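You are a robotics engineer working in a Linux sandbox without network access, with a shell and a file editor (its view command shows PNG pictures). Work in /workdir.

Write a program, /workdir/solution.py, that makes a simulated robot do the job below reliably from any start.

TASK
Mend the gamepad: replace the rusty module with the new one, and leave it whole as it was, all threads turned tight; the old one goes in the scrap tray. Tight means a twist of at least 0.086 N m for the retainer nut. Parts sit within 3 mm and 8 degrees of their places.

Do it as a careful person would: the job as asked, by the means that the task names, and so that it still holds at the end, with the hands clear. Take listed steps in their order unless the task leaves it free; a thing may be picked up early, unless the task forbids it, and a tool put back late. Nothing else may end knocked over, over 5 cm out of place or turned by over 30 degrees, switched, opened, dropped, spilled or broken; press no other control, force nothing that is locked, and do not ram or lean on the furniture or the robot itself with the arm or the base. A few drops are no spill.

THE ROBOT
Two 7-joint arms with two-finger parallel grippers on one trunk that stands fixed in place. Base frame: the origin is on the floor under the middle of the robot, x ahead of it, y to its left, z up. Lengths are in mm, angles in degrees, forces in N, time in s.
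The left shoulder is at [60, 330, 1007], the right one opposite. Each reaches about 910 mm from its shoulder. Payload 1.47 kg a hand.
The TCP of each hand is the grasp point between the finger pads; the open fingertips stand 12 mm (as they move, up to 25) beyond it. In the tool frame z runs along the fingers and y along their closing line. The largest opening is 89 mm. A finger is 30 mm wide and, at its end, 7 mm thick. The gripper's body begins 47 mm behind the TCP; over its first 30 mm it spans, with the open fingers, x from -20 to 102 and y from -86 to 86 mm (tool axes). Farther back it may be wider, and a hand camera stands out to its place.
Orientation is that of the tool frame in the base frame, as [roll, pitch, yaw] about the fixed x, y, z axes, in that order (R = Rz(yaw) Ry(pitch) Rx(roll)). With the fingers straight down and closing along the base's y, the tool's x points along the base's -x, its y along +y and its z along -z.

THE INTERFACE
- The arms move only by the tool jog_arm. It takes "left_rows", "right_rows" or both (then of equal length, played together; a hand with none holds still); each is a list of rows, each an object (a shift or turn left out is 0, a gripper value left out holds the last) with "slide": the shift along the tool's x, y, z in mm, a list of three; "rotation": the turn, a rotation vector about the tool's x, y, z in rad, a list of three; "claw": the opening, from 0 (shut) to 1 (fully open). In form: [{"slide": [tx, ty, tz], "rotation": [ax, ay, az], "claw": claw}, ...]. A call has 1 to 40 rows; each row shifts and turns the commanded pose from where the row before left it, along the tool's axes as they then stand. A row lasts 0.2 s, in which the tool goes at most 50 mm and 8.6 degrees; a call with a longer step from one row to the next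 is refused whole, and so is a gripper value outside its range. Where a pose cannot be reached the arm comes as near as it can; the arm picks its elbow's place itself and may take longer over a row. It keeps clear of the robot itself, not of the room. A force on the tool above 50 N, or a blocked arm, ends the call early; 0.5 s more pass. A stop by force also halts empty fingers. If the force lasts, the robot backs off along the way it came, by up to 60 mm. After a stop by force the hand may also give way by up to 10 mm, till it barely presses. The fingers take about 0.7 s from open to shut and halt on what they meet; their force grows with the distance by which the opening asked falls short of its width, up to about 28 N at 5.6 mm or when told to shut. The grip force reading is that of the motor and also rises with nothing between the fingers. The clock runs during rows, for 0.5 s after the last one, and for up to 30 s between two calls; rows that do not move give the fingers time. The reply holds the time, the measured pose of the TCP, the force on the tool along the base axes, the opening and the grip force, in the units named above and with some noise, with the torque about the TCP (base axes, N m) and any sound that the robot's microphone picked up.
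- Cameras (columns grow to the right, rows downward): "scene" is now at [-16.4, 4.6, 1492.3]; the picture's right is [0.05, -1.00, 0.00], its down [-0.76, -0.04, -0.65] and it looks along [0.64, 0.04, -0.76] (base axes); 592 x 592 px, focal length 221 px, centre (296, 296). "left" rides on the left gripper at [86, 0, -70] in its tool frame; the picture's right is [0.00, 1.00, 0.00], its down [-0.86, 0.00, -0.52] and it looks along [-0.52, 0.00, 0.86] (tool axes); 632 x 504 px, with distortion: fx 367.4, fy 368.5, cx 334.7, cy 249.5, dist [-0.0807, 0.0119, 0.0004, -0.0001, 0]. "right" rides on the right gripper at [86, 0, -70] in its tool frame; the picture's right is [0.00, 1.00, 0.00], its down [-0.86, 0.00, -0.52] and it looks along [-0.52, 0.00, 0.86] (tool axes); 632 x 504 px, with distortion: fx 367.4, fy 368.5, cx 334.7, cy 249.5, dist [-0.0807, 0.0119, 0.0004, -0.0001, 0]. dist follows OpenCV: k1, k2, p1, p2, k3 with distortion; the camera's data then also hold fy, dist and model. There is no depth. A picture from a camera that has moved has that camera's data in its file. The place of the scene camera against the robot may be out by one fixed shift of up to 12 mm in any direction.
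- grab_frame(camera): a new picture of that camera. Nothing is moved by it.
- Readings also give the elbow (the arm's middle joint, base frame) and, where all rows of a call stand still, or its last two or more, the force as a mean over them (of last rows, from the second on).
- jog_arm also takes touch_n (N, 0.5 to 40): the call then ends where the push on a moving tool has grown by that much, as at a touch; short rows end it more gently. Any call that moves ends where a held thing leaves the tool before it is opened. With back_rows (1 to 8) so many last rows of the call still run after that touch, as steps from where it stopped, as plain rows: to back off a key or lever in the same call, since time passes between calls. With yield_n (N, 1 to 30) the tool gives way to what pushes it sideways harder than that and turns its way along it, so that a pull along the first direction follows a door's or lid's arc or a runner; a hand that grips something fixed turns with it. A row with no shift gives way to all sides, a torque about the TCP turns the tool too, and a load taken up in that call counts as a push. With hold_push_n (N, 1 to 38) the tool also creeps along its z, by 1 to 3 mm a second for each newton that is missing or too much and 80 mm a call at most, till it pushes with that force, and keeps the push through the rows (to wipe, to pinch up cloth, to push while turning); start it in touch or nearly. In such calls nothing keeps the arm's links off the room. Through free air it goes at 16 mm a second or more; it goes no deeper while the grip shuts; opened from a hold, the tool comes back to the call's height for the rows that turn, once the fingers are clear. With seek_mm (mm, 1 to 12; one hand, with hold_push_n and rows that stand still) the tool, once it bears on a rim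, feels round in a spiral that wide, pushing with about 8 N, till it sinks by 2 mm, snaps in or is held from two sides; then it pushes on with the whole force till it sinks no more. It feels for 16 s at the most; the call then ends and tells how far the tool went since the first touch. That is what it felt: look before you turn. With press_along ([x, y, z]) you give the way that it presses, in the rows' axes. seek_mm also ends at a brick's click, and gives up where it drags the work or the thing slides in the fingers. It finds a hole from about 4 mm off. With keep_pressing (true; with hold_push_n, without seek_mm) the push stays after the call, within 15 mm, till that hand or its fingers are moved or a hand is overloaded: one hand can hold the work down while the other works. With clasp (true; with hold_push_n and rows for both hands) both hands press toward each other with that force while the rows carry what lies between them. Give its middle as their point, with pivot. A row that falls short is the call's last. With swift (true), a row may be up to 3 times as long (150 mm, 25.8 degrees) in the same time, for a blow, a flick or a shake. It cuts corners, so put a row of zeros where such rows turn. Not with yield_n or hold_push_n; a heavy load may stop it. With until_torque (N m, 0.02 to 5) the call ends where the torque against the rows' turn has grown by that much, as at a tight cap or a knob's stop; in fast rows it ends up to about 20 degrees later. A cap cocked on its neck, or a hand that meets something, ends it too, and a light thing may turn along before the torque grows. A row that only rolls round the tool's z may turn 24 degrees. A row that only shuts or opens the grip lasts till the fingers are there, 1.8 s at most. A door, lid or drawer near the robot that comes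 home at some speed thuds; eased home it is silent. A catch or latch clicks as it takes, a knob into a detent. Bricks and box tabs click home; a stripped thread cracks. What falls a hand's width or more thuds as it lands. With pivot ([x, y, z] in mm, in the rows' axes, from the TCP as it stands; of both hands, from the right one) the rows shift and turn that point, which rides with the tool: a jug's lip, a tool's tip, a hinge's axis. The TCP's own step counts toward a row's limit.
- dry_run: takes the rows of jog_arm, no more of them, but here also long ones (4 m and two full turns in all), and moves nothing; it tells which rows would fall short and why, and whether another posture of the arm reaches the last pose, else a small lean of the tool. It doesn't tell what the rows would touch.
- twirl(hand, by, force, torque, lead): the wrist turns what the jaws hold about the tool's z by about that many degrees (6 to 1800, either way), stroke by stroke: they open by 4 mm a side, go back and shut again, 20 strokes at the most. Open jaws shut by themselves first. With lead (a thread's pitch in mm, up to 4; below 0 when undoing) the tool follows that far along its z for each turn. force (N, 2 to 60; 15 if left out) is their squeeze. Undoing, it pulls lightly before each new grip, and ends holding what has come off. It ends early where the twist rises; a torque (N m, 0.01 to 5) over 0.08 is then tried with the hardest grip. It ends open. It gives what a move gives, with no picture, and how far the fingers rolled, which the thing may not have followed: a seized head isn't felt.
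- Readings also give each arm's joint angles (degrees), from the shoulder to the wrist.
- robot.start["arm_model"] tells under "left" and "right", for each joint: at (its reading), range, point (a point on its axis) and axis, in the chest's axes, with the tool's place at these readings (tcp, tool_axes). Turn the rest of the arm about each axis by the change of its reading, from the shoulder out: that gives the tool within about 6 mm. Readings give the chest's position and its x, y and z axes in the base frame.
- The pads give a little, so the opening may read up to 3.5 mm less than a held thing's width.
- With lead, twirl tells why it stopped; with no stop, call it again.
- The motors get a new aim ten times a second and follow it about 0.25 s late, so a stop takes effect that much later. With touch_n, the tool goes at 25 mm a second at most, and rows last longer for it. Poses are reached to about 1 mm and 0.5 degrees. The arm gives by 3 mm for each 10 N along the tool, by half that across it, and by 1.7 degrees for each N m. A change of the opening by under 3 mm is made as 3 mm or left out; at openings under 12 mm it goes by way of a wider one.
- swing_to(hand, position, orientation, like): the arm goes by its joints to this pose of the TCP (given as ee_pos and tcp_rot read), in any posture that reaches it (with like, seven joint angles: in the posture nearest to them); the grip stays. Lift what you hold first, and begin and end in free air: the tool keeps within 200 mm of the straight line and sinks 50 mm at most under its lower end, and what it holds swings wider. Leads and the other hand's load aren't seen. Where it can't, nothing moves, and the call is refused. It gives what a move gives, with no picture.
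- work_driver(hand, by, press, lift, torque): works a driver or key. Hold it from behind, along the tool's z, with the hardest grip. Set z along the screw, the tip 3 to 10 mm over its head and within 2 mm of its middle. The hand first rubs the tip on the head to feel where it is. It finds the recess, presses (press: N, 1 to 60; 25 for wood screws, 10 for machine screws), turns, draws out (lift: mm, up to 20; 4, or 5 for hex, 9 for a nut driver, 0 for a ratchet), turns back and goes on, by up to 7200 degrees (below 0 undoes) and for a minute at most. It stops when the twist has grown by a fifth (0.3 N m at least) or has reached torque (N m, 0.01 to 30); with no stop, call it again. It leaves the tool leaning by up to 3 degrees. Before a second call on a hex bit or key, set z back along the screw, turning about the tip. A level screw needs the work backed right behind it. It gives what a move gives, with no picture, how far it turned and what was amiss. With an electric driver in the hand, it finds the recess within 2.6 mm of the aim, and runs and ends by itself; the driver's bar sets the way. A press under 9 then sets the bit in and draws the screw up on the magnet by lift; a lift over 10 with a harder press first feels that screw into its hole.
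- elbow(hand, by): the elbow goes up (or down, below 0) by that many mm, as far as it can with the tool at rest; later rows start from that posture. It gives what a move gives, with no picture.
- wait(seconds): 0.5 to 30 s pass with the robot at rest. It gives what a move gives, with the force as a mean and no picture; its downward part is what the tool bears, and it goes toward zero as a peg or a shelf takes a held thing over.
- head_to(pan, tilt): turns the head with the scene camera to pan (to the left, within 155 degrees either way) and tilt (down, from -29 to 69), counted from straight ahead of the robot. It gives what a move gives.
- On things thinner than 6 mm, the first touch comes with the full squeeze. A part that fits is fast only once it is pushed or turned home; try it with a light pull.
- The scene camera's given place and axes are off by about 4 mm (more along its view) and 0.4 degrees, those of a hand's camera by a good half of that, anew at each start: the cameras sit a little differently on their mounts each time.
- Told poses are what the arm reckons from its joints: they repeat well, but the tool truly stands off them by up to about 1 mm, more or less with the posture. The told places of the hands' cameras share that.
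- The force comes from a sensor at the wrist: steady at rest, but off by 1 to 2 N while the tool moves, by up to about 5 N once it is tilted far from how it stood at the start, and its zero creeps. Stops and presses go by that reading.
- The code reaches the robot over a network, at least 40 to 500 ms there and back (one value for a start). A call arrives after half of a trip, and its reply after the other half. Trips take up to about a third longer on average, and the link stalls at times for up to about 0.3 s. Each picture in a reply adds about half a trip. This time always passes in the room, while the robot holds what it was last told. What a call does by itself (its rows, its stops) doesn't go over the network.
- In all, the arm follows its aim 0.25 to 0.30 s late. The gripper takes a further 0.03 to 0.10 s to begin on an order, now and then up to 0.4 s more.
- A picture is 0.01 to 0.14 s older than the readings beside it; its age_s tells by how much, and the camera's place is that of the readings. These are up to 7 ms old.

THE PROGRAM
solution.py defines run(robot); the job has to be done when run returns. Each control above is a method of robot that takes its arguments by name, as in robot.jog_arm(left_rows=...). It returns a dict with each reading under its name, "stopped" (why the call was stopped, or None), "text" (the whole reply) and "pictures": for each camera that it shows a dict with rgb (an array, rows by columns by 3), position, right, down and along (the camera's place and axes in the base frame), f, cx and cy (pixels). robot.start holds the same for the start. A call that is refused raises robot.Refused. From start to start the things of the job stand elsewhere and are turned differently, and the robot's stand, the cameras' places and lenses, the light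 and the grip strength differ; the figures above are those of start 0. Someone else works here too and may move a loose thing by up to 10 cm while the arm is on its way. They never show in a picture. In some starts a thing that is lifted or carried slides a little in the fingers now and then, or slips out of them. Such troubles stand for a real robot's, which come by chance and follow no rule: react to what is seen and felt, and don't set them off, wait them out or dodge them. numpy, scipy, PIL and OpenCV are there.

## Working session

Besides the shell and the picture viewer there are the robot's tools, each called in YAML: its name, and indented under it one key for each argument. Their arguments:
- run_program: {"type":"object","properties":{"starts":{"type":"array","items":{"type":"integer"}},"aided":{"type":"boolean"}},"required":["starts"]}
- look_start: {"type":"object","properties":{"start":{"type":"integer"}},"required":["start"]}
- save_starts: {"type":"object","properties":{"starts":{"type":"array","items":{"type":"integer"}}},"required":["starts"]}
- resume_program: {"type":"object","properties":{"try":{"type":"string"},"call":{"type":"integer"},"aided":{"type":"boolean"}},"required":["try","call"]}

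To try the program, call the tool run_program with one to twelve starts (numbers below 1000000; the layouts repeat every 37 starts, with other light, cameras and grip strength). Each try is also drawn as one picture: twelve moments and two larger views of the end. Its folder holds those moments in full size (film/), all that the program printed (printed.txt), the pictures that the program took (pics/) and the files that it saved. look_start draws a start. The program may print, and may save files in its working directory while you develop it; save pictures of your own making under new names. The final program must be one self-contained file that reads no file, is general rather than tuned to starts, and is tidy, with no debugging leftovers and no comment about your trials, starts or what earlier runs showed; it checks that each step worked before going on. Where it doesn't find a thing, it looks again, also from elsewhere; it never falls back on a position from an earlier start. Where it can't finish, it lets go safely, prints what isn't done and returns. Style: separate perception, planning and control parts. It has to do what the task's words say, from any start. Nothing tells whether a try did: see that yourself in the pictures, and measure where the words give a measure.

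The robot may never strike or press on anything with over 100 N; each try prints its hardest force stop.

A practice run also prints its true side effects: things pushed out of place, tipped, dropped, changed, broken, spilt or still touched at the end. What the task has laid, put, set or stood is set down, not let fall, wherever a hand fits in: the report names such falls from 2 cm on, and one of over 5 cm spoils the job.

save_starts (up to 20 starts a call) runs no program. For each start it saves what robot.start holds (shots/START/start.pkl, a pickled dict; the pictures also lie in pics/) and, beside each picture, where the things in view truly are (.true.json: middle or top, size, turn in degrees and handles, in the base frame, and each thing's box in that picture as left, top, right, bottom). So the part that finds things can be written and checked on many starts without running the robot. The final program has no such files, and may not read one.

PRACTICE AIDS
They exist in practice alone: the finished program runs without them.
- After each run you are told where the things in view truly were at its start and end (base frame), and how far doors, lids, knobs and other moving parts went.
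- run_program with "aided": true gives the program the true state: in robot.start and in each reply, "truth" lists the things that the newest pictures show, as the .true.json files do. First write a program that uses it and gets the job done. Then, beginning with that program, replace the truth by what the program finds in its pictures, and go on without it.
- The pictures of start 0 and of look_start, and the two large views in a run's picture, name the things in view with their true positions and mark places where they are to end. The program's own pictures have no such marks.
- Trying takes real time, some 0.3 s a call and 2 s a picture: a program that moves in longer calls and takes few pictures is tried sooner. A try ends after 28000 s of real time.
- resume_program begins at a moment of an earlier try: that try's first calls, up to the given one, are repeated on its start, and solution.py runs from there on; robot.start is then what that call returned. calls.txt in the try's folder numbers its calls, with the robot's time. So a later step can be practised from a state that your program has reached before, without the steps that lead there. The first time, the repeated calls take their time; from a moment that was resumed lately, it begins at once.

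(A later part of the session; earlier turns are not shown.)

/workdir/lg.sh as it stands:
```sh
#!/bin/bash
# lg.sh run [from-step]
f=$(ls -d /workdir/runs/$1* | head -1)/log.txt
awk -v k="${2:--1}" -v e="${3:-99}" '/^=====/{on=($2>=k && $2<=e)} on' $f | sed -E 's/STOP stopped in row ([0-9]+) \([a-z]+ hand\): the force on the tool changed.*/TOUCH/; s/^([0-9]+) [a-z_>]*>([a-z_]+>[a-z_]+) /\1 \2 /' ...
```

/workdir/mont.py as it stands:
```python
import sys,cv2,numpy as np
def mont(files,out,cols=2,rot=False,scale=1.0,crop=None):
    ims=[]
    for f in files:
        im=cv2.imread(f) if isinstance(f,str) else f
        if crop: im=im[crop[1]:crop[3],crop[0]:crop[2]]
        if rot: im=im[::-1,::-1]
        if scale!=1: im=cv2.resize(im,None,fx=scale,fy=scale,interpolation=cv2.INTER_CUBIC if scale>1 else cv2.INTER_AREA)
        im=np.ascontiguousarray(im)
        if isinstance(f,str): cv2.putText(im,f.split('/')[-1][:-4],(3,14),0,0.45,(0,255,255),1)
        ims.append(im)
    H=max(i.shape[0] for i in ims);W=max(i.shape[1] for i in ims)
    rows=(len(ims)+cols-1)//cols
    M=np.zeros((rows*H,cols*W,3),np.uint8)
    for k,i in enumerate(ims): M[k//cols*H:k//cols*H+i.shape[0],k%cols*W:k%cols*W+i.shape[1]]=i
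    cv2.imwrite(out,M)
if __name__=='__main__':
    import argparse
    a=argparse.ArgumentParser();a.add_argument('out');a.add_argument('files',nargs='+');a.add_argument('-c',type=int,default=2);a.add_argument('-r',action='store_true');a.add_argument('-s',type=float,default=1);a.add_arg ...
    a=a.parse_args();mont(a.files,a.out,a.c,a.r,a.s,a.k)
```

```bash
cd /workdir && ./lg.sh 032 | grep -v settle
```

```text
===== 14 screw the nut on call 249
      TRUE new place module [632.0, -94.0, 774.0] -94.0 tilt 0
250 travel>go R t 488.2 [556.3, -88.8, 818.0] F [0.0, 0.3, 0.0] Mz -0.01 w 23.7  q [6, 28, 22, 108, -14, 46, -140]
    see nut [556.5 -88.2 739.9] 174.9 share 0.93 [ 0.8 -0.   0. ]
      TRUE new place thumb cap [640.0, -197.0, 748.0] -95.0 tilt 0
252 take>lower R t 491.4 [556.2, -87.5, 767.2] F [0.0, 0.3, 0.3] Mz -0.01 w 23.7  
253 take>grip R t 492.6 [556.2, -87.5, 767.2] F [0.0, 0.0, 0.1] Mz -0.01 w 16.6  
      TRUE load nut off(tool) [ 0.7 -0.2 -0.1] tilt 0 yaw -89.0 at [556.0, -88.0, 757.0]
254 pick>shift R t 493.9 [556.5, -87.8, 779.2] F [-0.1, 0.3, -0.1] Mz 0.0 w 16.6  
255 travel>go R t 501.8 [634.3, -63.3, 850.8] F [0.1, 0.1, -0.1] Mz -0.01 w 16.6  q [45, 42, -28, 82, 20, 62, 107]
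    see pad [625.4 -63.1 739.9] -94.1 share 0.88 [-0.3 -0.2  0. ]
    see nut [634.1 -63.2 823.5] -93.8 share 1.0 [-0.2 -0.2  0. ]
257 offer>go R t 503.8 [634.0, -63.8, 809.6] F [0.2, 0.3, -0.2] Mz -0.01 w 16.6  
260 offer>lower R t 507.9 [634.4, -63.8, 803.8] F [0.1, 0.3, 0.5] Mz -0.01 w 16.6 TOUCH
  proud 4.600826428786718 [-0.16010295 -0.00268891]
261 let_load_go>grip R t 509.1 [634.4, -63.7, 803.8] F [0.2, 0.1, 0.0] Mz -0.01 w 24.1  
262 screw_on>go R t 516.2 [634.1, -64.1, 800.7] F [-0.1, 0.7, -0.2] Mz -0.01 w 24.1  
263 screw_on R t 517.8 [635.0, -64.0, 800.9] F [-3.1, -0.9, 4.7] Mz 0.0 w 15.5  
264 screw_on R t 523.5 [635.4, -62.1, 800.2] F [1.7, 2.0, 2.8] Mz 0.01 w 15.5  
265 screw_on R t 527.3 [634.5, -63.1, 800.9] F [-0.4, 0.4, -0.1] Mz -0.01 w 24.1  
266 screw_on R t 529.2 [634.7, -64.5, 800.6] F [-2.6, -0.9, 4.7] Mz -0.02 w 15.5  
267 screw_on R t 537.0 [634.8, -64.3, 800.1] F [-1.7, -0.2, 3.0] Mz 0.01 w 15.5  
268 screw_on R t 540.7 [635.1, -64.2, 800.3] F [0.1, 0.6, -0.2] Mz -0.01 w 24.1  
269 screw_on R t 542.2 [634.1, -64.6, 800.7] F [-2.4, -2.1, 3.4] Mz 0.01 w 15.5  
270 screw_on R t 548.4 [634.4, -65.2, 800.1] F [-1.9, -1.7, 4.3] Mz 0.01 w 15.5  
271 screw_on R t 552.2 [634.3, -63.5, 801.5] F [0.1, 0.1, 0.3] Mz 0.0 w 24.1  
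272 screw_on R t 553.7 [634.5, -63.7, 800.3] F [-2.6, -1.0, 4.9] Mz 0.0 w 15.5  
273 screw_on R t 561.0 [634.3, -63.4, 799.7] F [-1.6, 0.8, 3.1] Mz 0.0 w 15.5  
274 screw_on R t 564.8 [635.0, -64.0, 800.3] F [-0.2, -0.1, 0.2] Mz 0.0 w 24.1  
275 screw_on R t 566.3 [634.7, -64.0, 800.7] F [1.3, 0.2, 2.7] Mz -0.01 w 15.5  
276 screw_on R t 573.3 [634.7, -63.3, 799.9] F [-0.6, 1.0, 3.5] Mz -0.01 w 15.5  
277 screw_on R t 577.2 [633.9, -63.7, 800.8] F [-0.3, 0.2, -0.5] Mz 0.0 w 24.1  
278 screw_on R t 578.9 [634.8, -64.1, 800.9] F [-2.7, -1.7, 5.1] Mz 0.0 w 15.5  
279 screw_on R t 585.8 [635.2, -63.2, 800.1] F [-1.2, 0.6, 3.4] Mz 0.01 w 15.5  
280 screw_on R t 589.6 [635.6, -64.6, 801.3] F [0.1, 0.6, 0.2] Mz -0.01 w 24.1  
281 screw_on R t 591.2 [634.0, -63.7, 799.6] F [-1.4, -1.0, 3.6] Mz -0.02 w 15.5  
282 screw_on R t 599.3 [633.8, -65.1, 798.9] F [-3.2, -3.2, 5.4] Mz 0.01 w 15.5  
283 screw_on R t 603.0 [633.5, -62.7, 799.8] F [-0.2, 0.4, 0.0] Mz -0.01 w 24.1  
284 screw_on R t 604.5 [635.3, -63.9, 801.2] F [-1.7, -0.6, 3.6] Mz 0.0 w 15.5  
285 screw_on R t 610.8 [634.7, -62.7, 800.4] F [0.3, 1.4, 0.7] Mz -0.03 w 15.5 STOP stopped in row 20 (right hand): the torque grew by the amount asked; t 
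286 screw_on R t 611.8 [634.7, -62.7, 800.4] F [0.4, 0.3, 0.5] Mz -0.01 w 15.5 STOP stopped in row 2 (right hand): the torque grew by the amount asked; th heard: pop 
287 screw_on R t 614.4 [634.9, -62.6, 800.5] F [-0.1, 0.6, 0.1] Mz 0.03 w 15.5  heard: snap 
288 screw_on R t 618.2 [635.4, -62.6, 803.2] F [-0.1, 0.5, -0.3] Mz -0.01 w 24.1  
289 screw_on R t 619.7 [634.2, -64.1, 801.7] F [-3.5, -1.5, 6.6] Mz 0.0 w 15.5  
290 screw_on R t 621.0 [634.2, -64.1, 801.7] F [-0.1, 0.5, 0.7] Mz -0.02 w 15.5 STOP stopped in row 3 (right hand): the torque grew by the amount asked; th 
      TRUE new place module [631.0, -35.0, 774.0] -175.0 tilt 0
291 screw_on R t 622.0 [634.2, -64.5, 801.7] F [-1.0, -0.9, 1.2] Mz -0.03 w 15.5 STOP stopped in row 2 (right hand): the torque grew by the amount asked; th 
292 screw_on R t 623.0 [634.1, -64.4, 801.7] F [-0.3, 0.8, 0.1] Mz -0.05 w 15.5 STOP stopped in row 2 (right hand): the torque grew by the amount asked; th 
293 screw_on R t 623.9 [634.1, -64.5, 801.7] F [-0.2, 0.3, 0.0] Mz -0.09 w 15.5 STOP stopped in row 1 (right hand): the torque grew by the amount asked; th 
294 screw_on R t 624.9 [634.1, -64.5, 801.7] F [-0.3, 0.5, 0.1] Mz -0.08 w 15.5 STOP stopped in row 1 (right hand): the torque grew by the amount asked; th 
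295 screw_on R t 625.9 [634.1, -64.6, 801.7] F [-0.5, 0.2, 0.0] Mz -0.1 w 15.5 STOP stopped in row 1 (right hand): the torque grew by the amount asked; th 
296 screw_on R t 626.8 [634.1, -64.6, 801.7] F [-0.4, 0.2, -0.1] Mz -0.07 w 15.5 STOP stopped in row 1 (right hand): the torque grew by the amount asked; th 
297 screw_on R t 627.8 [634.1, -64.5, 801.4] F [-0.3, 0.2, -0.3] Mz -0.1 w 15.5 STOP stopped in row 1 (right hand): the torque grew by the amount asked; th 
298 screw_on R t 628.8 [634.2, -64.5, 801.4] F [-0.5, 0.1, 0.1] Mz -0.09 w 15.5 STOP stopped in row 1 (right hand): the torque grew by the amount asked; th 
299 screw_on R t 629.8 [634.2, -64.6, 801.4] F [-0.2, 0.2, -0.1] Mz -0.1 w 15.5 STOP stopped in row 1 (right hand): the torque grew by the amount asked; th 
300 screw_on R t 630.8 [634.1, -64.6, 801.4] F [-0.5, 0.7, -0.3] Mz -0.08 w 15.5 STOP stopped in row 1 (right hand): the torque grew by the amount asked; th 
301 screw_on R t 631.7 [634.1, -64.6, 801.4] F [-0.4, 0.1, 0.2] Mz -0.1 w 15.5 STOP stopped in row 1 (right hand): the torque grew by the amount asked; th 
302 screw_on R t 632.7 [634.1, -64.7, 801.4] F [-0.2, 0.5, -0.1] Mz -0.08 w 15.5 STOP stopped in row 1 (right hand): the torque grew by the amount asked; th 
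303 screw_on R t 633.7 [634.1, -64.8, 801.4] F [-0.3, 0.1, -0.2] Mz -0.09 w 15.5 STOP stopped in row 1 (right hand): the torque grew by the amount asked; th 
304 screw_on R t 634.7 [634.0, -64.7, 801.3] F [-0.2, 0.3, -0.5] Mz -0.08 w 15.5 STOP stopped in row 1 (right hand): the torque grew by the amount asked; th 
305 screw_on R t 635.7 [633.9, -64.7, 801.3] F [-0.5, 0.3, -0.2] Mz -0.1 w 15.5 STOP stopped in row 1 (right hand): the torque grew by the amount asked; th 
306 screw_on R t 636.7 [634.0, -64.9, 801.3] F [-0.1, 0.2, -0.3] Mz -0.09 w 15.5 STOP stopped in row 1 (right hand): the torque grew by the amount asked; th 
307 screw_on R t 637.7 [633.9, -64.7, 801.3] F [-0.4, 0.9, 0.2] Mz -0.09 w 15.5 STOP stopped in row 1 (right hand): the torque grew by the amount asked; th 
308 screw_on R t 638.7 [634.1, -65.0, 801.3] F [-0.3, 0.2, -0.1] Mz -0.1 w 15.5 STOP stopped in row 1 (right hand): the torque grew by the amount asked; th 
309 screw_on R t 639.6 [634.1, -65.0, 801.3] F [-0.8, 0.4, 0.1] Mz -0.09 w 15.5 STOP stopped in row 1 (right hand): the torque grew by the amount asked; th 
310 screw_on R t 640.6 [634.0, -65.2, 801.3] F [-0.7, 0.2, -0.1] Mz -0.09 w 15.5 STOP stopped in row 1 (right hand): the torque grew by the amount asked; th 
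311 screw_on R t 641.6 [634.0, -65.2, 801.3] F [-0.2, 1.1, 0.0] Mz -0.08 w 15.5 STOP stopped in row 1 (right hand): the torque grew by the amount asked; th 
312 screw_on R t 642.6 [634.0, -65.3, 801.3] F [-0.4, 0.2, -0.1] Mz -0.1 w 15.5 STOP stopped in row 1 (right hand): the torque grew by the amount asked; th 
313 screw_on R t 643.5 [634.0, -65.3, 801.3] F [-0.4, 0.5, 0.2] Mz -0.03 w 15.5 STOP stopped in row 1 (right hand): the torque grew by the amount asked; th 
314 screw_on R t 644.5 [634.1, -65.6, 801.3] F [-0.4, 0.4, -0.1] Mz -0.07 w 15.5 STOP stopped in row 2 (right hand): the torque grew by the amount asked; th 
315 screw_on R t 645.4 [634.0, -65.4, 801.3] F [-0.2, 0.3, 0.1] Mz -0.1 w 15.5 STOP stopped in row 1 (right hand): the torque grew by the amount asked; th 
316 screw_on R t 646.4 [633.9, -65.4, 801.3] F [-0.5, 0.5, -0.1] Mz -0.08 w 15.5 STOP stopped in row 1 (right hand): the torque grew by the amount asked; th 
317 screw_on R t 647.4 [633.9, -65.4, 801.2] F [-0.4, 0.8, 0.4] Mz -0.09 w 15.5 STOP stopped in row 1 (right hand): the torque grew by the amount asked; th 
318 screw_on R t 648.4 [633.9, -65.5, 801.2] F [-0.5, 0.3, 0.3] Mz 0.05 w 15.5 STOP stopped in row 1 (right hand): the torque grew by the amount asked; th 
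319 screw_on R t 649.3 [633.8, -65.5, 801.2] F [-0.4, 0.3, -0.3] Mz -0.11 w 15.5 STOP stopped in row 1 (right hand): the torque grew by the amount asked; th 
320 screw_on R t 650.3 [633.8, -65.6, 801.2] F [0.1, 0.6, -0.2] Mz -0.09 w 15.5 STOP stopped in row 1 (right hand): the torque grew by the amount asked; th 
321 screw_on R t 651.3 [633.7, -65.6, 801.2] F [-0.5, -0.1, 0.0] Mz -0.11 w 15.5 STOP stopped in row 1 (right hand): the torque grew by the amount asked; th 
322 screw_on R t 652.3 [633.8, -65.5, 801.1] F [-0.1, 0.3, -0.2] Mz -0.1 w 15.5 STOP stopped in row 1 (right hand): the torque grew by the amount asked; th 
323 screw_on R t 653.3 [633.8, -65.6, 801.1] F [-0.3, 0.3, -0.2] Mz -0.08 w 15.5 STOP stopped in row 1 (right hand): the torque grew by the amount asked; th 
324 screw_on R t 654.3 [633.7, -65.5, 801.1] F [-0.3, 0.2, 0.5] Mz -0.08 w 15.5 STOP stopped in row 1 (right hand): the torque grew by the amount asked; th 
325 screw_on R t 655.3 [633.8, -65.7, 801.1] F [-0.1, 0.5, 0.2] Mz -0.1 w 15.5 STOP stopped in row 1 (right hand): the torque grew by the amount asked; th 
326 screw_on R t 656.3 [633.8, -65.7, 801.1] F [0.0, -0.1, 0.0] Mz -0.08 w 15.5 STOP stopped in row 1 (right hand): the torque grew by the amount asked; th 
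327 screw_on R t 657.3 [633.7, -65.6, 801.0] F [-0.2, 0.2, 0.0] Mz -0.1 w 15.5 STOP stopped in row 1 (right hand): the torque grew by the amount asked; th 
328 screw_on R t 658.3 [633.5, -65.4, 801.0] F [-0.1, 0.2, 0.1] Mz -0.07 w 15.5 STOP stopped in row 1 (right hand): the torque grew by the amount asked; th 
329 screw_on R t 659.3 [633.5, -65.5, 801.0] F [-0.1, 0.2, -0.1] Mz -0.11 w 15.5 STOP stopped in row 1 (right hand): the torque grew by the amount asked; th 
330 screw_on R t 660.3 [633.7, -65.5, 801.0] F [-0.3, 0.0, 0.0] Mz -0.01 w 15.5 STOP stopped in row 1 (right hand): the torque grew by the amount asked; th 
331 screw_on R t 661.3 [633.5, -65.3, 801.0] F [-0.3, 0.9, -0.3] Mz -0.09 w 15.5 STOP stopped in row 2 (right hand): the torque grew by the amount asked; th 
332 screw_on R t 662.3 [633.7, -65.7, 800.9] F [-0.4, 0.1, -0.2] Mz -0.1 w 15.5 STOP stopped in row 1 (right hand): the torque grew by the amount asked; th 
333 screw_on R t 663.4 [633.7, -65.5, 800.9] F [-0.4, 0.4, 0.2] Mz -0.09 w 15.5 STOP stopped in row 1 (right hand): the torque grew by the amount asked; th 
334 screw_on R t 664.3 [633.7, -65.6, 800.9] F [-0.3, 0.4, 0.2] Mz -0.1 w 15.5 STOP stopped in row 1 (right hand): the torque grew by the amount asked; th 
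335 screw_on R t 665.3 [633.8, -65.7, 800.9] F [-0.5, 0.5, 0.2] Mz -0.08 w 15.5 STOP stopped in row 1 (right hand): the torque grew by the amount asked; th 
336 screw_on R t 666.3 [633.7, -65.5, 800.9] F [-0.4, 0.3, 0.2] Mz -0.12 w 15.5 STOP stopped in row 1 (right hand): the torque grew by the amount asked; th 
337 screw_on R t 667.3 [633.7, -65.4, 800.8] F [-0.2, 0.1, -0.2] Mz -0.11 w 15.5 STOP stopped in row 1 (right hand): the torque grew by the amount asked; th 
338 screw_on R t 668.3 [633.8, -65.4, 800.8] F [-0.6, 0.1, 0.2] Mz -0.09 w 15.5 STOP stopped in row 1 (right hand): the torque grew by the amount asked; th 
339 screw_on R t 669.3 [633.8, -65.4, 800.8] F [-0.3, 0.6, 0.2] Mz -0.1 w 15.5 STOP stopped in row 1 (right hand): the torque grew by the amount asked; th 
340 screw_on R t 670.3 [633.8, -65.3, 800.8] F [-0.1, 0.8, 0.1] Mz -0.07 w 15.5 STOP stopped in row 1 (right hand): the torque grew by the amount asked; th 
341 screw_on R t 671.3 [634.1, -65.7, 800.9] F [0.1, 0.0, -0.1] Mz -0.12 w 15.5 STOP stopped in row 1 (right hand): the torque grew by the amount asked; th 
342 screw_on R t 672.4 [633.9, -65.3, 800.9] F [-0.5, 0.1, 0.1] Mz -0.1 w 15.5 STOP stopped in row 1 (right hand): the torque grew by the amount asked; th 
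343 screw_on R t 673.3 [633.8, -65.3, 800.9] F [0.0, 0.3, 0.2] Mz -0.08 w 15.5 STOP stopped in row 1 (right hand): the torque grew by the amount asked; th 
344 screw_on R t 674.3 [633.5, -65.0, 800.8] F [-0.1, 0.2, -0.1] Mz -0.11 w 15.5 STOP stopped in row 1 (right hand): the torque grew by the amount asked; th 
345 screw_on R t 675.3 [633.4, -64.8, 800.8] F [-0.3, 0.2, 0.0] Mz -0.1 w 15.5 STOP stopped in row 1 (right hand): the torque grew by the amount asked; th 
346 screw_on R t 676.3 [633.5, -64.9, 800.7] F [-0.4, 0.1, 0.0] Mz -0.12 w 15.5 STOP stopped in row 1 (right hand): the torque grew by the amount asked; th 
347 screw_on R t 677.3 [633.5, -64.9, 800.7] F [-0.2, 0.5, -0.1] Mz -0.11 w 15.5 STOP stopped in row 1 (right hand): the torque grew by the amount asked; th 
348 screw_on R t 678.2 [633.5, -65.0, 800.7] F [-0.2, -0.1, -0.3] Mz -0.12 w 15.5 STOP stopped in row 1 (right hand): the torque grew by the amount asked; th 
349 screw_on R t 679.2 [633.4, -64.8, 800.7] F [-0.1, 0.2, -0.1] Mz -0.12 w 15.5 STOP stopped in row 1 (right hand): the torque grew by the amount asked; th 
350 screw_on R t 680.3 [633.5, -64.8, 800.7] F [-0.4, 0.3, 0.1] Mz -0.09 w 15.5 STOP stopped in row 1 (right hand): the torque grew by the amount asked; th 
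351 screw_on R t 681.3 [633.6, -64.8, 800.6] F [-0.3, 0.5, 0.1] Mz -0.1 w 15.5 STOP stopped in row 1 (right hand): the torque grew by the amount asked; th 
352 screw_on R t 682.3 [633.6, -64.8, 800.6] F [-0.4, 0.1, 0.0] Mz -0.08 w 15.5 STOP stopped in row 1 (right hand): the torque grew by the amount asked; th 
353 screw_on R t 683.3 [633.5, -64.6, 800.6] F [-0.2, 0.1, 0.0] Mz -0.11 w 15.5 STOP stopped in row 1 (right hand): the torque grew by the amount asked; th 
354 screw_on R t 684.3 [633.5, -64.6, 800.6] F [-0.2, 0.6, 0.0] Mz -0.08 w 15.5 STOP stopped in row 1 (right hand): the torque grew by the amount asked; th 
355 screw_on R t 685.3 [633.4, -64.5, 800.5] F [-0.5, 0.2, 0.0] Mz -0.08 w 15.5 STOP stopped in row 1 (right hand): the torque grew by the amount asked; th 
356 screw_on R t 686.3 [633.4, -64.5, 800.5] F [-0.3, 0.4, -0.1] Mz -0.08 w 15.5 STOP stopped in row 1 (right hand): the torque grew by the amount asked; th 
357 screw_on R t 687.3 [633.4, -64.5, 800.5] F [-0.6, 0.6, -0.1] Mz -0.08 w 15.5 STOP stopped in row 1 (right hand): the torque grew by the amount asked; th 
358 screw_on R t 688.3 [633.5, -64.5, 800.5] F [-0.2, 0.4, 0.0] Mz -0.1 w 15.5 STOP stopped in row 1 (right hand): the torque grew by the amount asked; th 
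359 screw_on R t 689.3 [633.6, -64.5, 800.5] F [-0.5, 0.2, 0.3] Mz -0.12 w 15.5 STOP stopped in row 1 (right hand): the torque grew by the amount asked; th 
360 screw_on R t 690.3 [633.6, -64.7, 800.4] F [0.0, 0.0, 0.1] Mz -0.11 w 15.5 STOP stopped in row 1 (right hand): the torque grew by the amount asked; th 
361 screw_on R t 691.3 [633.6, -64.7, 800.4] F [-0.4, 0.1, 0.1] Mz -0.08 w 15.5 STOP stopped in row 1 (right hand): the torque grew by the amount asked; th 
362 screw_on R t 692.3 [633.5, -64.7, 800.4] F [-0.1, 0.3, -0.3] Mz -0.08 w 15.5 STOP stopped in row 1 (right hand): the torque grew by the amount asked; th 
363 screw_on R t 693.3 [633.5, -64.7, 800.4] F [0.1, -0.4, 0.2] Mz -0.12 w 15.5 STOP stopped in row 1 (right hand): the torque grew by the amount asked; th 
364 screw_on R t 694.3 [633.5, -64.7, 800.3] F [-0.8, 0.6, 0.1] Mz -0.08 w 15.5 STOP stopped in row 1 (right hand): the torque grew by the amount asked; th 
365 screw_on R t 695.2 [633.6, -64.8, 800.3] F [-0.4, -0.2, 0.1] Mz -0.11 w 15.5 STOP stopped in row 1 (right hand): the torque grew by the amount asked; th 
366 screw_on R t 696.2 [633.4, -64.5, 800.3] F [-0.5, 0.1, 0.0] Mz -0.1 w 15.5 STOP stopped in row 1 (right hand): the torque grew by the amount asked; th 
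367 screw_on R t 697.3 [633.4, -64.5, 800.3] F [-0.2, 0.3, -0.1] Mz -0.08 w 15.5 STOP stopped in row 1 (right hand): the torque grew by the amount asked; th 
368 screw_on R t 698.3 [633.3, -64.4, 800.3] F [0.1, 0.0, -0.1] Mz -0.11 w 15.5 STOP stopped in row 1 (right hand): the torque grew by the amount asked; th 
369 screw_on R t 699.3 [633.3, -64.2, 800.2] F [-0.6, -0.2, 0.3] Mz -0.1 w 15.5 STOP stopped in row 1 (right hand): the torque grew by the amount asked; th 
370 screw_on R t 700.3 [633.3, -64.2, 800.2] F [-0.3, -0.4, 0.3] Mz -0.1 w 15.5 STOP stopped in row 1 (right hand): the torque grew by the amount asked; th 
371 screw_on R t 701.3 [633.2, -64.1, 800.2] F [-0.3, -0.1, 0.0] Mz -0.1 w 15.5 STOP stopped in row 1 (right hand): the torque grew by the amount asked; th 
372 screw_on R t 702.4 [633.4, -63.9, 800.2] F [0.0, 0.2, 0.3] Mz -0.11 w 15.5 STOP stopped in row 1 (right hand): the torque grew by the amount asked; th 
373 screw_on R t 703.3 [633.2, -63.8, 800.2] F [-0.4, 0.0, 0.1] Mz -0.09 w 15.5 STOP stopped in row 1 (right hand): the torque grew by the amount asked; th 
374 screw_on R t 704.3 [633.1, -63.6, 800.1] F [-0.2, 0.4, 0.0] Mz -0.13 w 15.5 STOP stopped in row 1 (right hand): the torque grew by the amount asked; th 
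375 screw_on R t 705.7 [633.0, -63.1, 802.8] F [-0.1, 0.5, 0.0] Mz -0.01 w 24.1  
376 screw_on>go R t 707.0 [632.5, -63.3, 852.8] F [-0.1, 0.1, -0.2] Mz -0.01 w 24.1  
===== 15 fit the shell call 376
377 travel>go R t 709.0 [776.1, -182.7, 821.0] F [0.1, 0.2, -0.1] Mz 0.0 w 71.8  q [-7, 55, 21, 68, 10, 46, -68]
    see shell [ 760.3 -171.7  739.9] -114.4 share 0.87 [-0.5  0.2  0. ]
379 take>lower R t 712.3 [775.8, -179.8, 772.2] F [-0.1, 0.5, 0.3] Mz -0.03 w 71.8  
381 take>grip R t 715.1 [775.7, -181.3, 772.1] F [-0.5, -0.1, 1.5] Mz -0.03 w 58.1  
      TRUE load shell off(tool) [-0.8 -1.1  0.3] tilt 0 yaw -114.0 at [760.0, -172.0, 768.0]
382 pick>shift R t 716.5 [775.9, -181.3, 784.1] F [0.2, 0.4, -0.3] Mz -0.01 w 58.1  
383 travel>go R t 718.4 [732.9, -72.7, 836.7] F [0.2, 0.4, -0.4] Mz 0.01 w 58.1  q [-1, 56, 26, 64, 6, 55, -76]
    see pad [625.1 -59.8 739.9] -92.8 share 0.09 [-0.4  3.3  0. ]
      TRUE load shell off(tool) [-0.4 -0.2 -0.1] tilt 4 yaw -180.0 at [591.0, -46.0, 899.0]
385 travel>go R t 722.3 [587.8, -63.4, 914.4] F [0.0, 0.8, -0.3] Mz -0.05 w 58.1  q [50, 13, -22, 121, -30, 21, 55]
387 travel>go R t 724.6 [588.8, -63.9, 1096.0] F [0.1, 0.5, -0.7] Mz -0.04 w 58.1  q [49, 2, -18, 104, -20, 48, 42]
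389 travel>go R t 727.7 [412.7, -200.0, 1095.9] F [-0.2, 0.5, -0.4] Mz -0.05 w 58.1  q [48, -44, -14, 141, -32, 58, 46]
391 travel>go R t 731.1 [482.3, 59.2, 1095.4] F [0.1, 0.0, -0.8] Mz 0.0 w 58.1  q [51, 2, -1, 102, -28, 58, 62]
    see pad [627.2 -53.5 739.9] -141.1 share 0.89 [1.7 9.6 0. ]
      TRUE load shell off(tool) [-0.3 -0.3  0.4] tilt 0 yaw -141.0 at [683.0, -124.0, 821.0]
393 travel>go R t 735.8 [692.3, -139.1, 836.9] F [0.1, 0.3, -1.0] Mz -0.02 w 58.1  q [9, 32, 8, 104, 20, 20, -42]
    see pad [628.6 -53.7 739.9] -141.0 share 0.64 [ 1.4 -0.2  0. ]
    see shell [ 683.5 -123.5  804.7] -141.0 share 0.77 [0.8 0.2 0. ]
      TRUE load shell off(tool) [-1.2 -1.7  0.3] tilt 0 yaw -141.0 at [627.0, -54.0, 781.0]
395 offer>go R t 738.9 [637.0, -69.8, 797.3] F [0.0, 0.4, -0.5] Mz -0.03 w 58.1  
400 offer>lower R t 746.1 [636.8, -68.8, 787.6] F [0.0, 0.5, 0.5] Mz -0.02 w 58.1 TOUCH
  proud 1.502743001234876 [-0.48026366  0.50249628]
401 strain>shift R t 747.4 [637.2, -68.4, 787.2] F [-3.2, -0.2, 8.7] Mz -0.02 w 58.1  
402 strain>shift R t 748.8 [637.5, -68.3, 787.1] F [-7.1, -2.4, 15.6] Mz -0.05 w 58.1  
403 strain>shift R t 750.1 [637.4, -68.3, 786.6] F [-6.1, -1.9, 21.4] Mz -0.04 w 58.1  
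404 strain>shift R t 751.4 [636.9, -68.5, 785.3] F [-5.8, -2.1, 27.1] Mz -0.01 w 58.1  heard: snap 
  pressed -0.7972569987651923
      TRUE load shell off(tool) [-1.  -0.8 -1.1] tilt 1 yaw -141.0 at [628.0, -53.0, 772.0]
405 relax>shift R t 753.4 [637.6, -68.0, 786.9] F [0.7, 1.1, -0.8] Mz -0.02 w 58.1  
      TRUE moved retainer bar [634.0, -60.0, 771.0] -> [634.0, -61.0, 775.0] -140.0 tilt 2
406 tug>shift R t 754.5 [638.1, -68.6, 790.4] F [-0.1, 0.5, -3.2] Mz -0.04 w 58.1  
      TRUE moved retainer bar [634.0, -61.0, 775.0] -> [634.0, -60.0, 771.0] -140.0 tilt 1
407 push_on>tug R t 755.6 [637.4, -68.1, 786.8] F [0.2, 0.0, -2.6] Mz -0.04 w 58.1  
408 let_load_go>grip R t 756.8 [637.2, -68.0, 787.9] F [0.2, 0.1, 0.2] Mz -0.01 w 72.2  
409 push_on>go R t 758.1 [637.4, -68.4, 837.9] F [0.0, 0.1, 0.2] Mz -0.02 w 72.2  
===== 16 fit the cross call 409
410 travel>go R t 760.1 [665.5, -255.4, 816.4] F [-0.1, 0.5, -0.2] Mz -0.01 w 31.8  q [10, 36, -4, 91, 4, 52, -36]
    see cross [ 665.1 -255.   739.9] -95.1 share 0.86 [-0.2  0.2  0. ]
412 take>lower R t 763.2 [665.2, -254.6, 767.1] F [-0.4, 0.5, 0.2] Mz -0.02 w 31.8  
413 take>grip R t 764.8 [665.2, -254.5, 767.2] F [0.0, 0.3, 0.0] Mz -0.01 w 21.8  
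      TRUE load cross off(tool) [-0.4 -0.4  0.3] tilt 0 yaw -95.0 at [665.0, -255.0, 757.0]
414 pick>shift R t 766.1 [665.9, -254.6, 779.6] F [0.2, 0.7, -0.3] Mz -0.02 w 21.8  
415 travel>go R t 769.5 [689.1, -41.9, 864.4] F [0.0, 0.5, -0.3] Mz -0.02 w 21.8  q [29, 54, -9, 54, 8, 73, 27]
    see pad [627.8 -52.3 739.9] -141.5 share 0.75 [-0.9  1.4  0. ]
    see cross [689.  -41.7 837.1] -142.4 share 0.6 [0.3 0.  0. ]
417 offer>go R t 771.9 [687.8, -40.4, 821.3] F [-0.2, 0.7, 0.0] Mz -0.02 w 21.8  
422 offer>lower R t 778.4 [688.5, -39.4, 818.3] F [-0.3, 1.0, -0.1] Mz -0.02 w 21.8 TOUCH
  proud 4.89620330371838 [0.16600295 0.5336945 ]
423 offer>feel_in R t 782.0 [688.3, -39.2, 813.9] F [0.9, 1.4, -1.0] Mz -0.03 w 21.8 STOP stopped in row 2 (right hand): it sank and bears again, or is held fro the right
  felt 0.4962033037184028 [-0.03399705  0.7336945 ] t touch: [-0.4, -0.1, -1.0]
chest position: [0.1, -0.0, 1007.1]
chest axes: [[1.0, 0.0, -0.0001], [0.0, 1.0, 0.0], [0.0001, 0.0, 1.0]]
head pan, tilt: [3.1, 49.8]
heard: snap
stopped in row 2 (right hand): it sank and bears again, or is held from two sides; the commanded pose is now the measured one
424 strain>shift R t 783.3 [688.6, -39.1, 813.9] F [-5.9, -2.4, 7.0] Mz -0.01 w 21.8  
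425 strain>shift R t 784.6 [688.4, -39.2, 813.8] F [-2.8, -1.5, 12.7] Mz 0.0 w 21.8  
426 strain>shift R t 786.0 [688.4, -39.2, 813.7] F [-6.2, -2.2, 19.5] Mz 0.01 w 21.8  
427 strain>shift R t 787.3 [688.5, -39.2, 813.5] F [-6.0, -3.0, 25.6] Mz 0.02 w 21.8  
428 strain>shift R t 788.7 [688.5, -39.4, 812.3] F [-3.2, -2.0, 30.1] Mz 0.02 w 21.8  
429 strain>shift R t 790.0 [688.5, -39.4, 812.3] F [-3.1, -1.6, 34.9] Mz 0.0 w 21.8  
430 strain>shift R t 791.2 [688.5, -39.4, 812.3] F [-2.6, -1.5, 36.4] Mz 0.01 w 21.8  
  pressed -1.10379669628162
      TRUE load cross off(tool) [-0.2  0.1 -2.1] tilt 1 yaw -140.0 at [689.0, -39.0, 792.0]
431 relax>shift R t 793.7 [689.2, -39.0, 812.2] F [-0.6, 0.6, -1.7] Mz -0.01 w 21.8  
      TRUE moved gamepad body [628.0, -53.0, 766.0] -> [629.0, -52.0, 770.0] -141.0 tilt 0
      TRUE moved retainer bar [634.0, -60.0, 770.0] -> [635.0, -60.0, 774.0] -140.0 tilt 0
      TRUE moved top shell [628.0, -53.0, 770.0] -> [629.0, -52.0, 774.0] -141.0 tilt 0
432 tug>shift R t 794.9 [690.1, -38.7, 816.3] F [-0.1, 0.3, -3.3] Mz -0.02 w 21.8  
      TRUE moved gamepad body [629.0, -52.0, 770.0] -> [628.0, -52.0, 766.0] -141.0 tilt 0
      TRUE moved retainer bar [635.0, -60.0, 774.0] -> [634.0, -60.0, 770.0] -140.0 tilt 0
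      TRUE moved top shell [629.0, -52.0, 774.0] -> [628.0, -52.0, 770.0] -141.0 tilt 0
433 push_on>tug R t 796.0 [688.8, -38.9, 812.2] F [0.0, 0.4, -3.0] Mz -0.02 w 21.8  
434 let_load_go>grip R t 797.2 [689.1, -38.8, 813.5] F [-0.1, 0.3, -0.2] Mz -0.02 w 31.8  
435 push_on>go R t 798.5 [688.5, -38.6, 863.1] F [-0.1, 0.3, 0.1] Mz -0.03 w 31.8  
===== 17 fit the left cap call 435
436 travel>go R t 800.9 [641.0, -196.0, 821.0] F [0.4, 0.7, -0.3] Mz -0.01 w 28.9  q [14, 34, -1, 95, 1, 51, -33]
    see left cap [ 640.5 -196.4  739.9] -94.6 share 1.0 [-0.9 -0.4  0. ]
438 take>lower R t 804.1 [640.3, -196.5, 772.0] F [-0.1, 0.4, -0.1] Mz -0.02 w 28.9  
439 take>grip R t 805.2 [640.4, -196.4, 772.4] F [-0.3, 0.5, 0.5] Mz -0.02 w 11.1  
Traceback (most recent call last):
  File "solution.py", line 1522, in dev_run
    try: getattr(job,'persist',lambda s:s())(step)
         ~~~~~~~~~~~~~~~~~~~~~~~~~~~~~~~~~~~^^^^^^
  File "solution.py", line 1522, in <lambda>
    try: getattr(job,'persist',lambda s:s())(step)
                                        ~^^
  File "solution.py", line 1400, in push_on
    goal = self.offer(name, seat)
  File "solution.py", line 1376, in offer
    self.pick(name, lambda: standing_grips(name))
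    ~~~~~~~~~^^^^^^^^^^^^^^^^^^^^^^^^^^^^^^^^^^^^
  File "solution.py", line 1151, in pick
    self.take(name, self.reach_for(name, lambda: self.planner.choose(name, grips(), self.worker.pose)))
    ~~~~~~~~~^^^^^^^^^^^^^^^^^^^^^^^^^^^^^^^^^^^^^^^^^^^^^^^^^^^^^^^^^^^^^^^^^^^^^^^^^^^^^^^^^^^^^^^^^^
  File "solution.py", line 1146, in take
    raise Trouble(f'the fingers missed the {name}')
<run_path>.Trouble: the fingers missed the left cap
```

```bash
cd /workdir && ls runs/032_start0/pics | grep png | tail -5; python3 mont.py v/a.png $(ls runs/032_start0/pics/*right.png | tail -2) -c 2 -s 2 -k 200 180 480 460; grep -n "thumb" runs/032_start0/log.txt | tail -3; ./lg.sh 026 4 4 | tail; ./lg.sh 025 4 4 | tail -12
```

```text
468_right.png
473_right.png
495_right.png
498_right.png
499_scene.png
6:      TRUE new place thumb cap [640.0, -197.0, 748.0] -95.0 tilt 0
64 take>lower R t 122.2 [639.4, -35.5, 818.1] F [0.2, 0.1, 0.2] Mz 0.0 w 28.9  
65 take>grip R t 123.3 [639.2, -35.8, 817.5] F [0.6, -0.6, 0.3] Mz 0.0 w 18.9  
66 pull>shift R t 124.7 [639.3, -35.8, 817.6] F [4.2, 1.7, -9.4] Mz -0.01 w 18.9  
67 pull>shift R t 126.0 [639.3, -35.8, 817.6] F [5.1, 2.8, -14.5] Mz 0.0 w 18.9  
68 pull>shift R t 128.0 [642.2, -34.3, 829.3] F [0.3, 0.1, -0.1] Mz 0.01 w 18.9  heard: pop 
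69 pull_off>lift_off R t 131.6 [639.7, -36.2, 867.8] F [0.2, 0.1, 0.0] Mz 0.0 w 18.9  
70 travel>go R t 134.5 [638.9, -195.8, 796.1] F [0.2, 0.3, 0.3] Mz 0.01 w 18.9  q [21, 36, -10, 97, 8, 48, -37]
71 set_down>lower R t 137.2 [641.0, -196.3, 771.3] F [-1.0, -0.3, 1.7] Mz 0.01 w 18.9 TOUCH
72 let_load_go>grip R t 138.3 [640.4, -196.2, 770.8] F [0.0, 0.2, 0.1] Mz 0.0 w 30.3  
73 set_down>go R t 139.6 [640.1, -196.0, 821.4] F [-0.1, 0.0, 0.1] Mz -0.01 w 30.3  
    self.set_down(pose)
    ~~~~~~~~~~~~~^^^^^^
  File "solution.py", line 1115, in set_down
    self.travel(self.worker, moved(goal, 25 * UP))
    ~~~~~~~~~~~^^^^^^^^^^^^^^^^^^^^^^^^^^^^^^^^^^^
  File "solution.py", line 1075, in travel
    arm.go(*stations, opening=opening, stride=25.0 if load and load.name == 'pad' else 45.0)
    ~~~~~~^^^^^^^^^^^^^^^^^^^^^^^^^^^^^^^^^^^^^^^^^^^^^^^^^^^^^^^^^^^^^^^^^^^^^^^^^^^^^^^^^^
  File "solution.py", line 980, in go
    raise Trouble(f'the {self.side} hand did not get to its goal: {self.stopped or "out of reach"}')
<run_path>.Trouble: the right hand did not get to its goal: stopped in row 12 (right hand): the force on the tool passed its limit at 85 N (the readings are from after th
```

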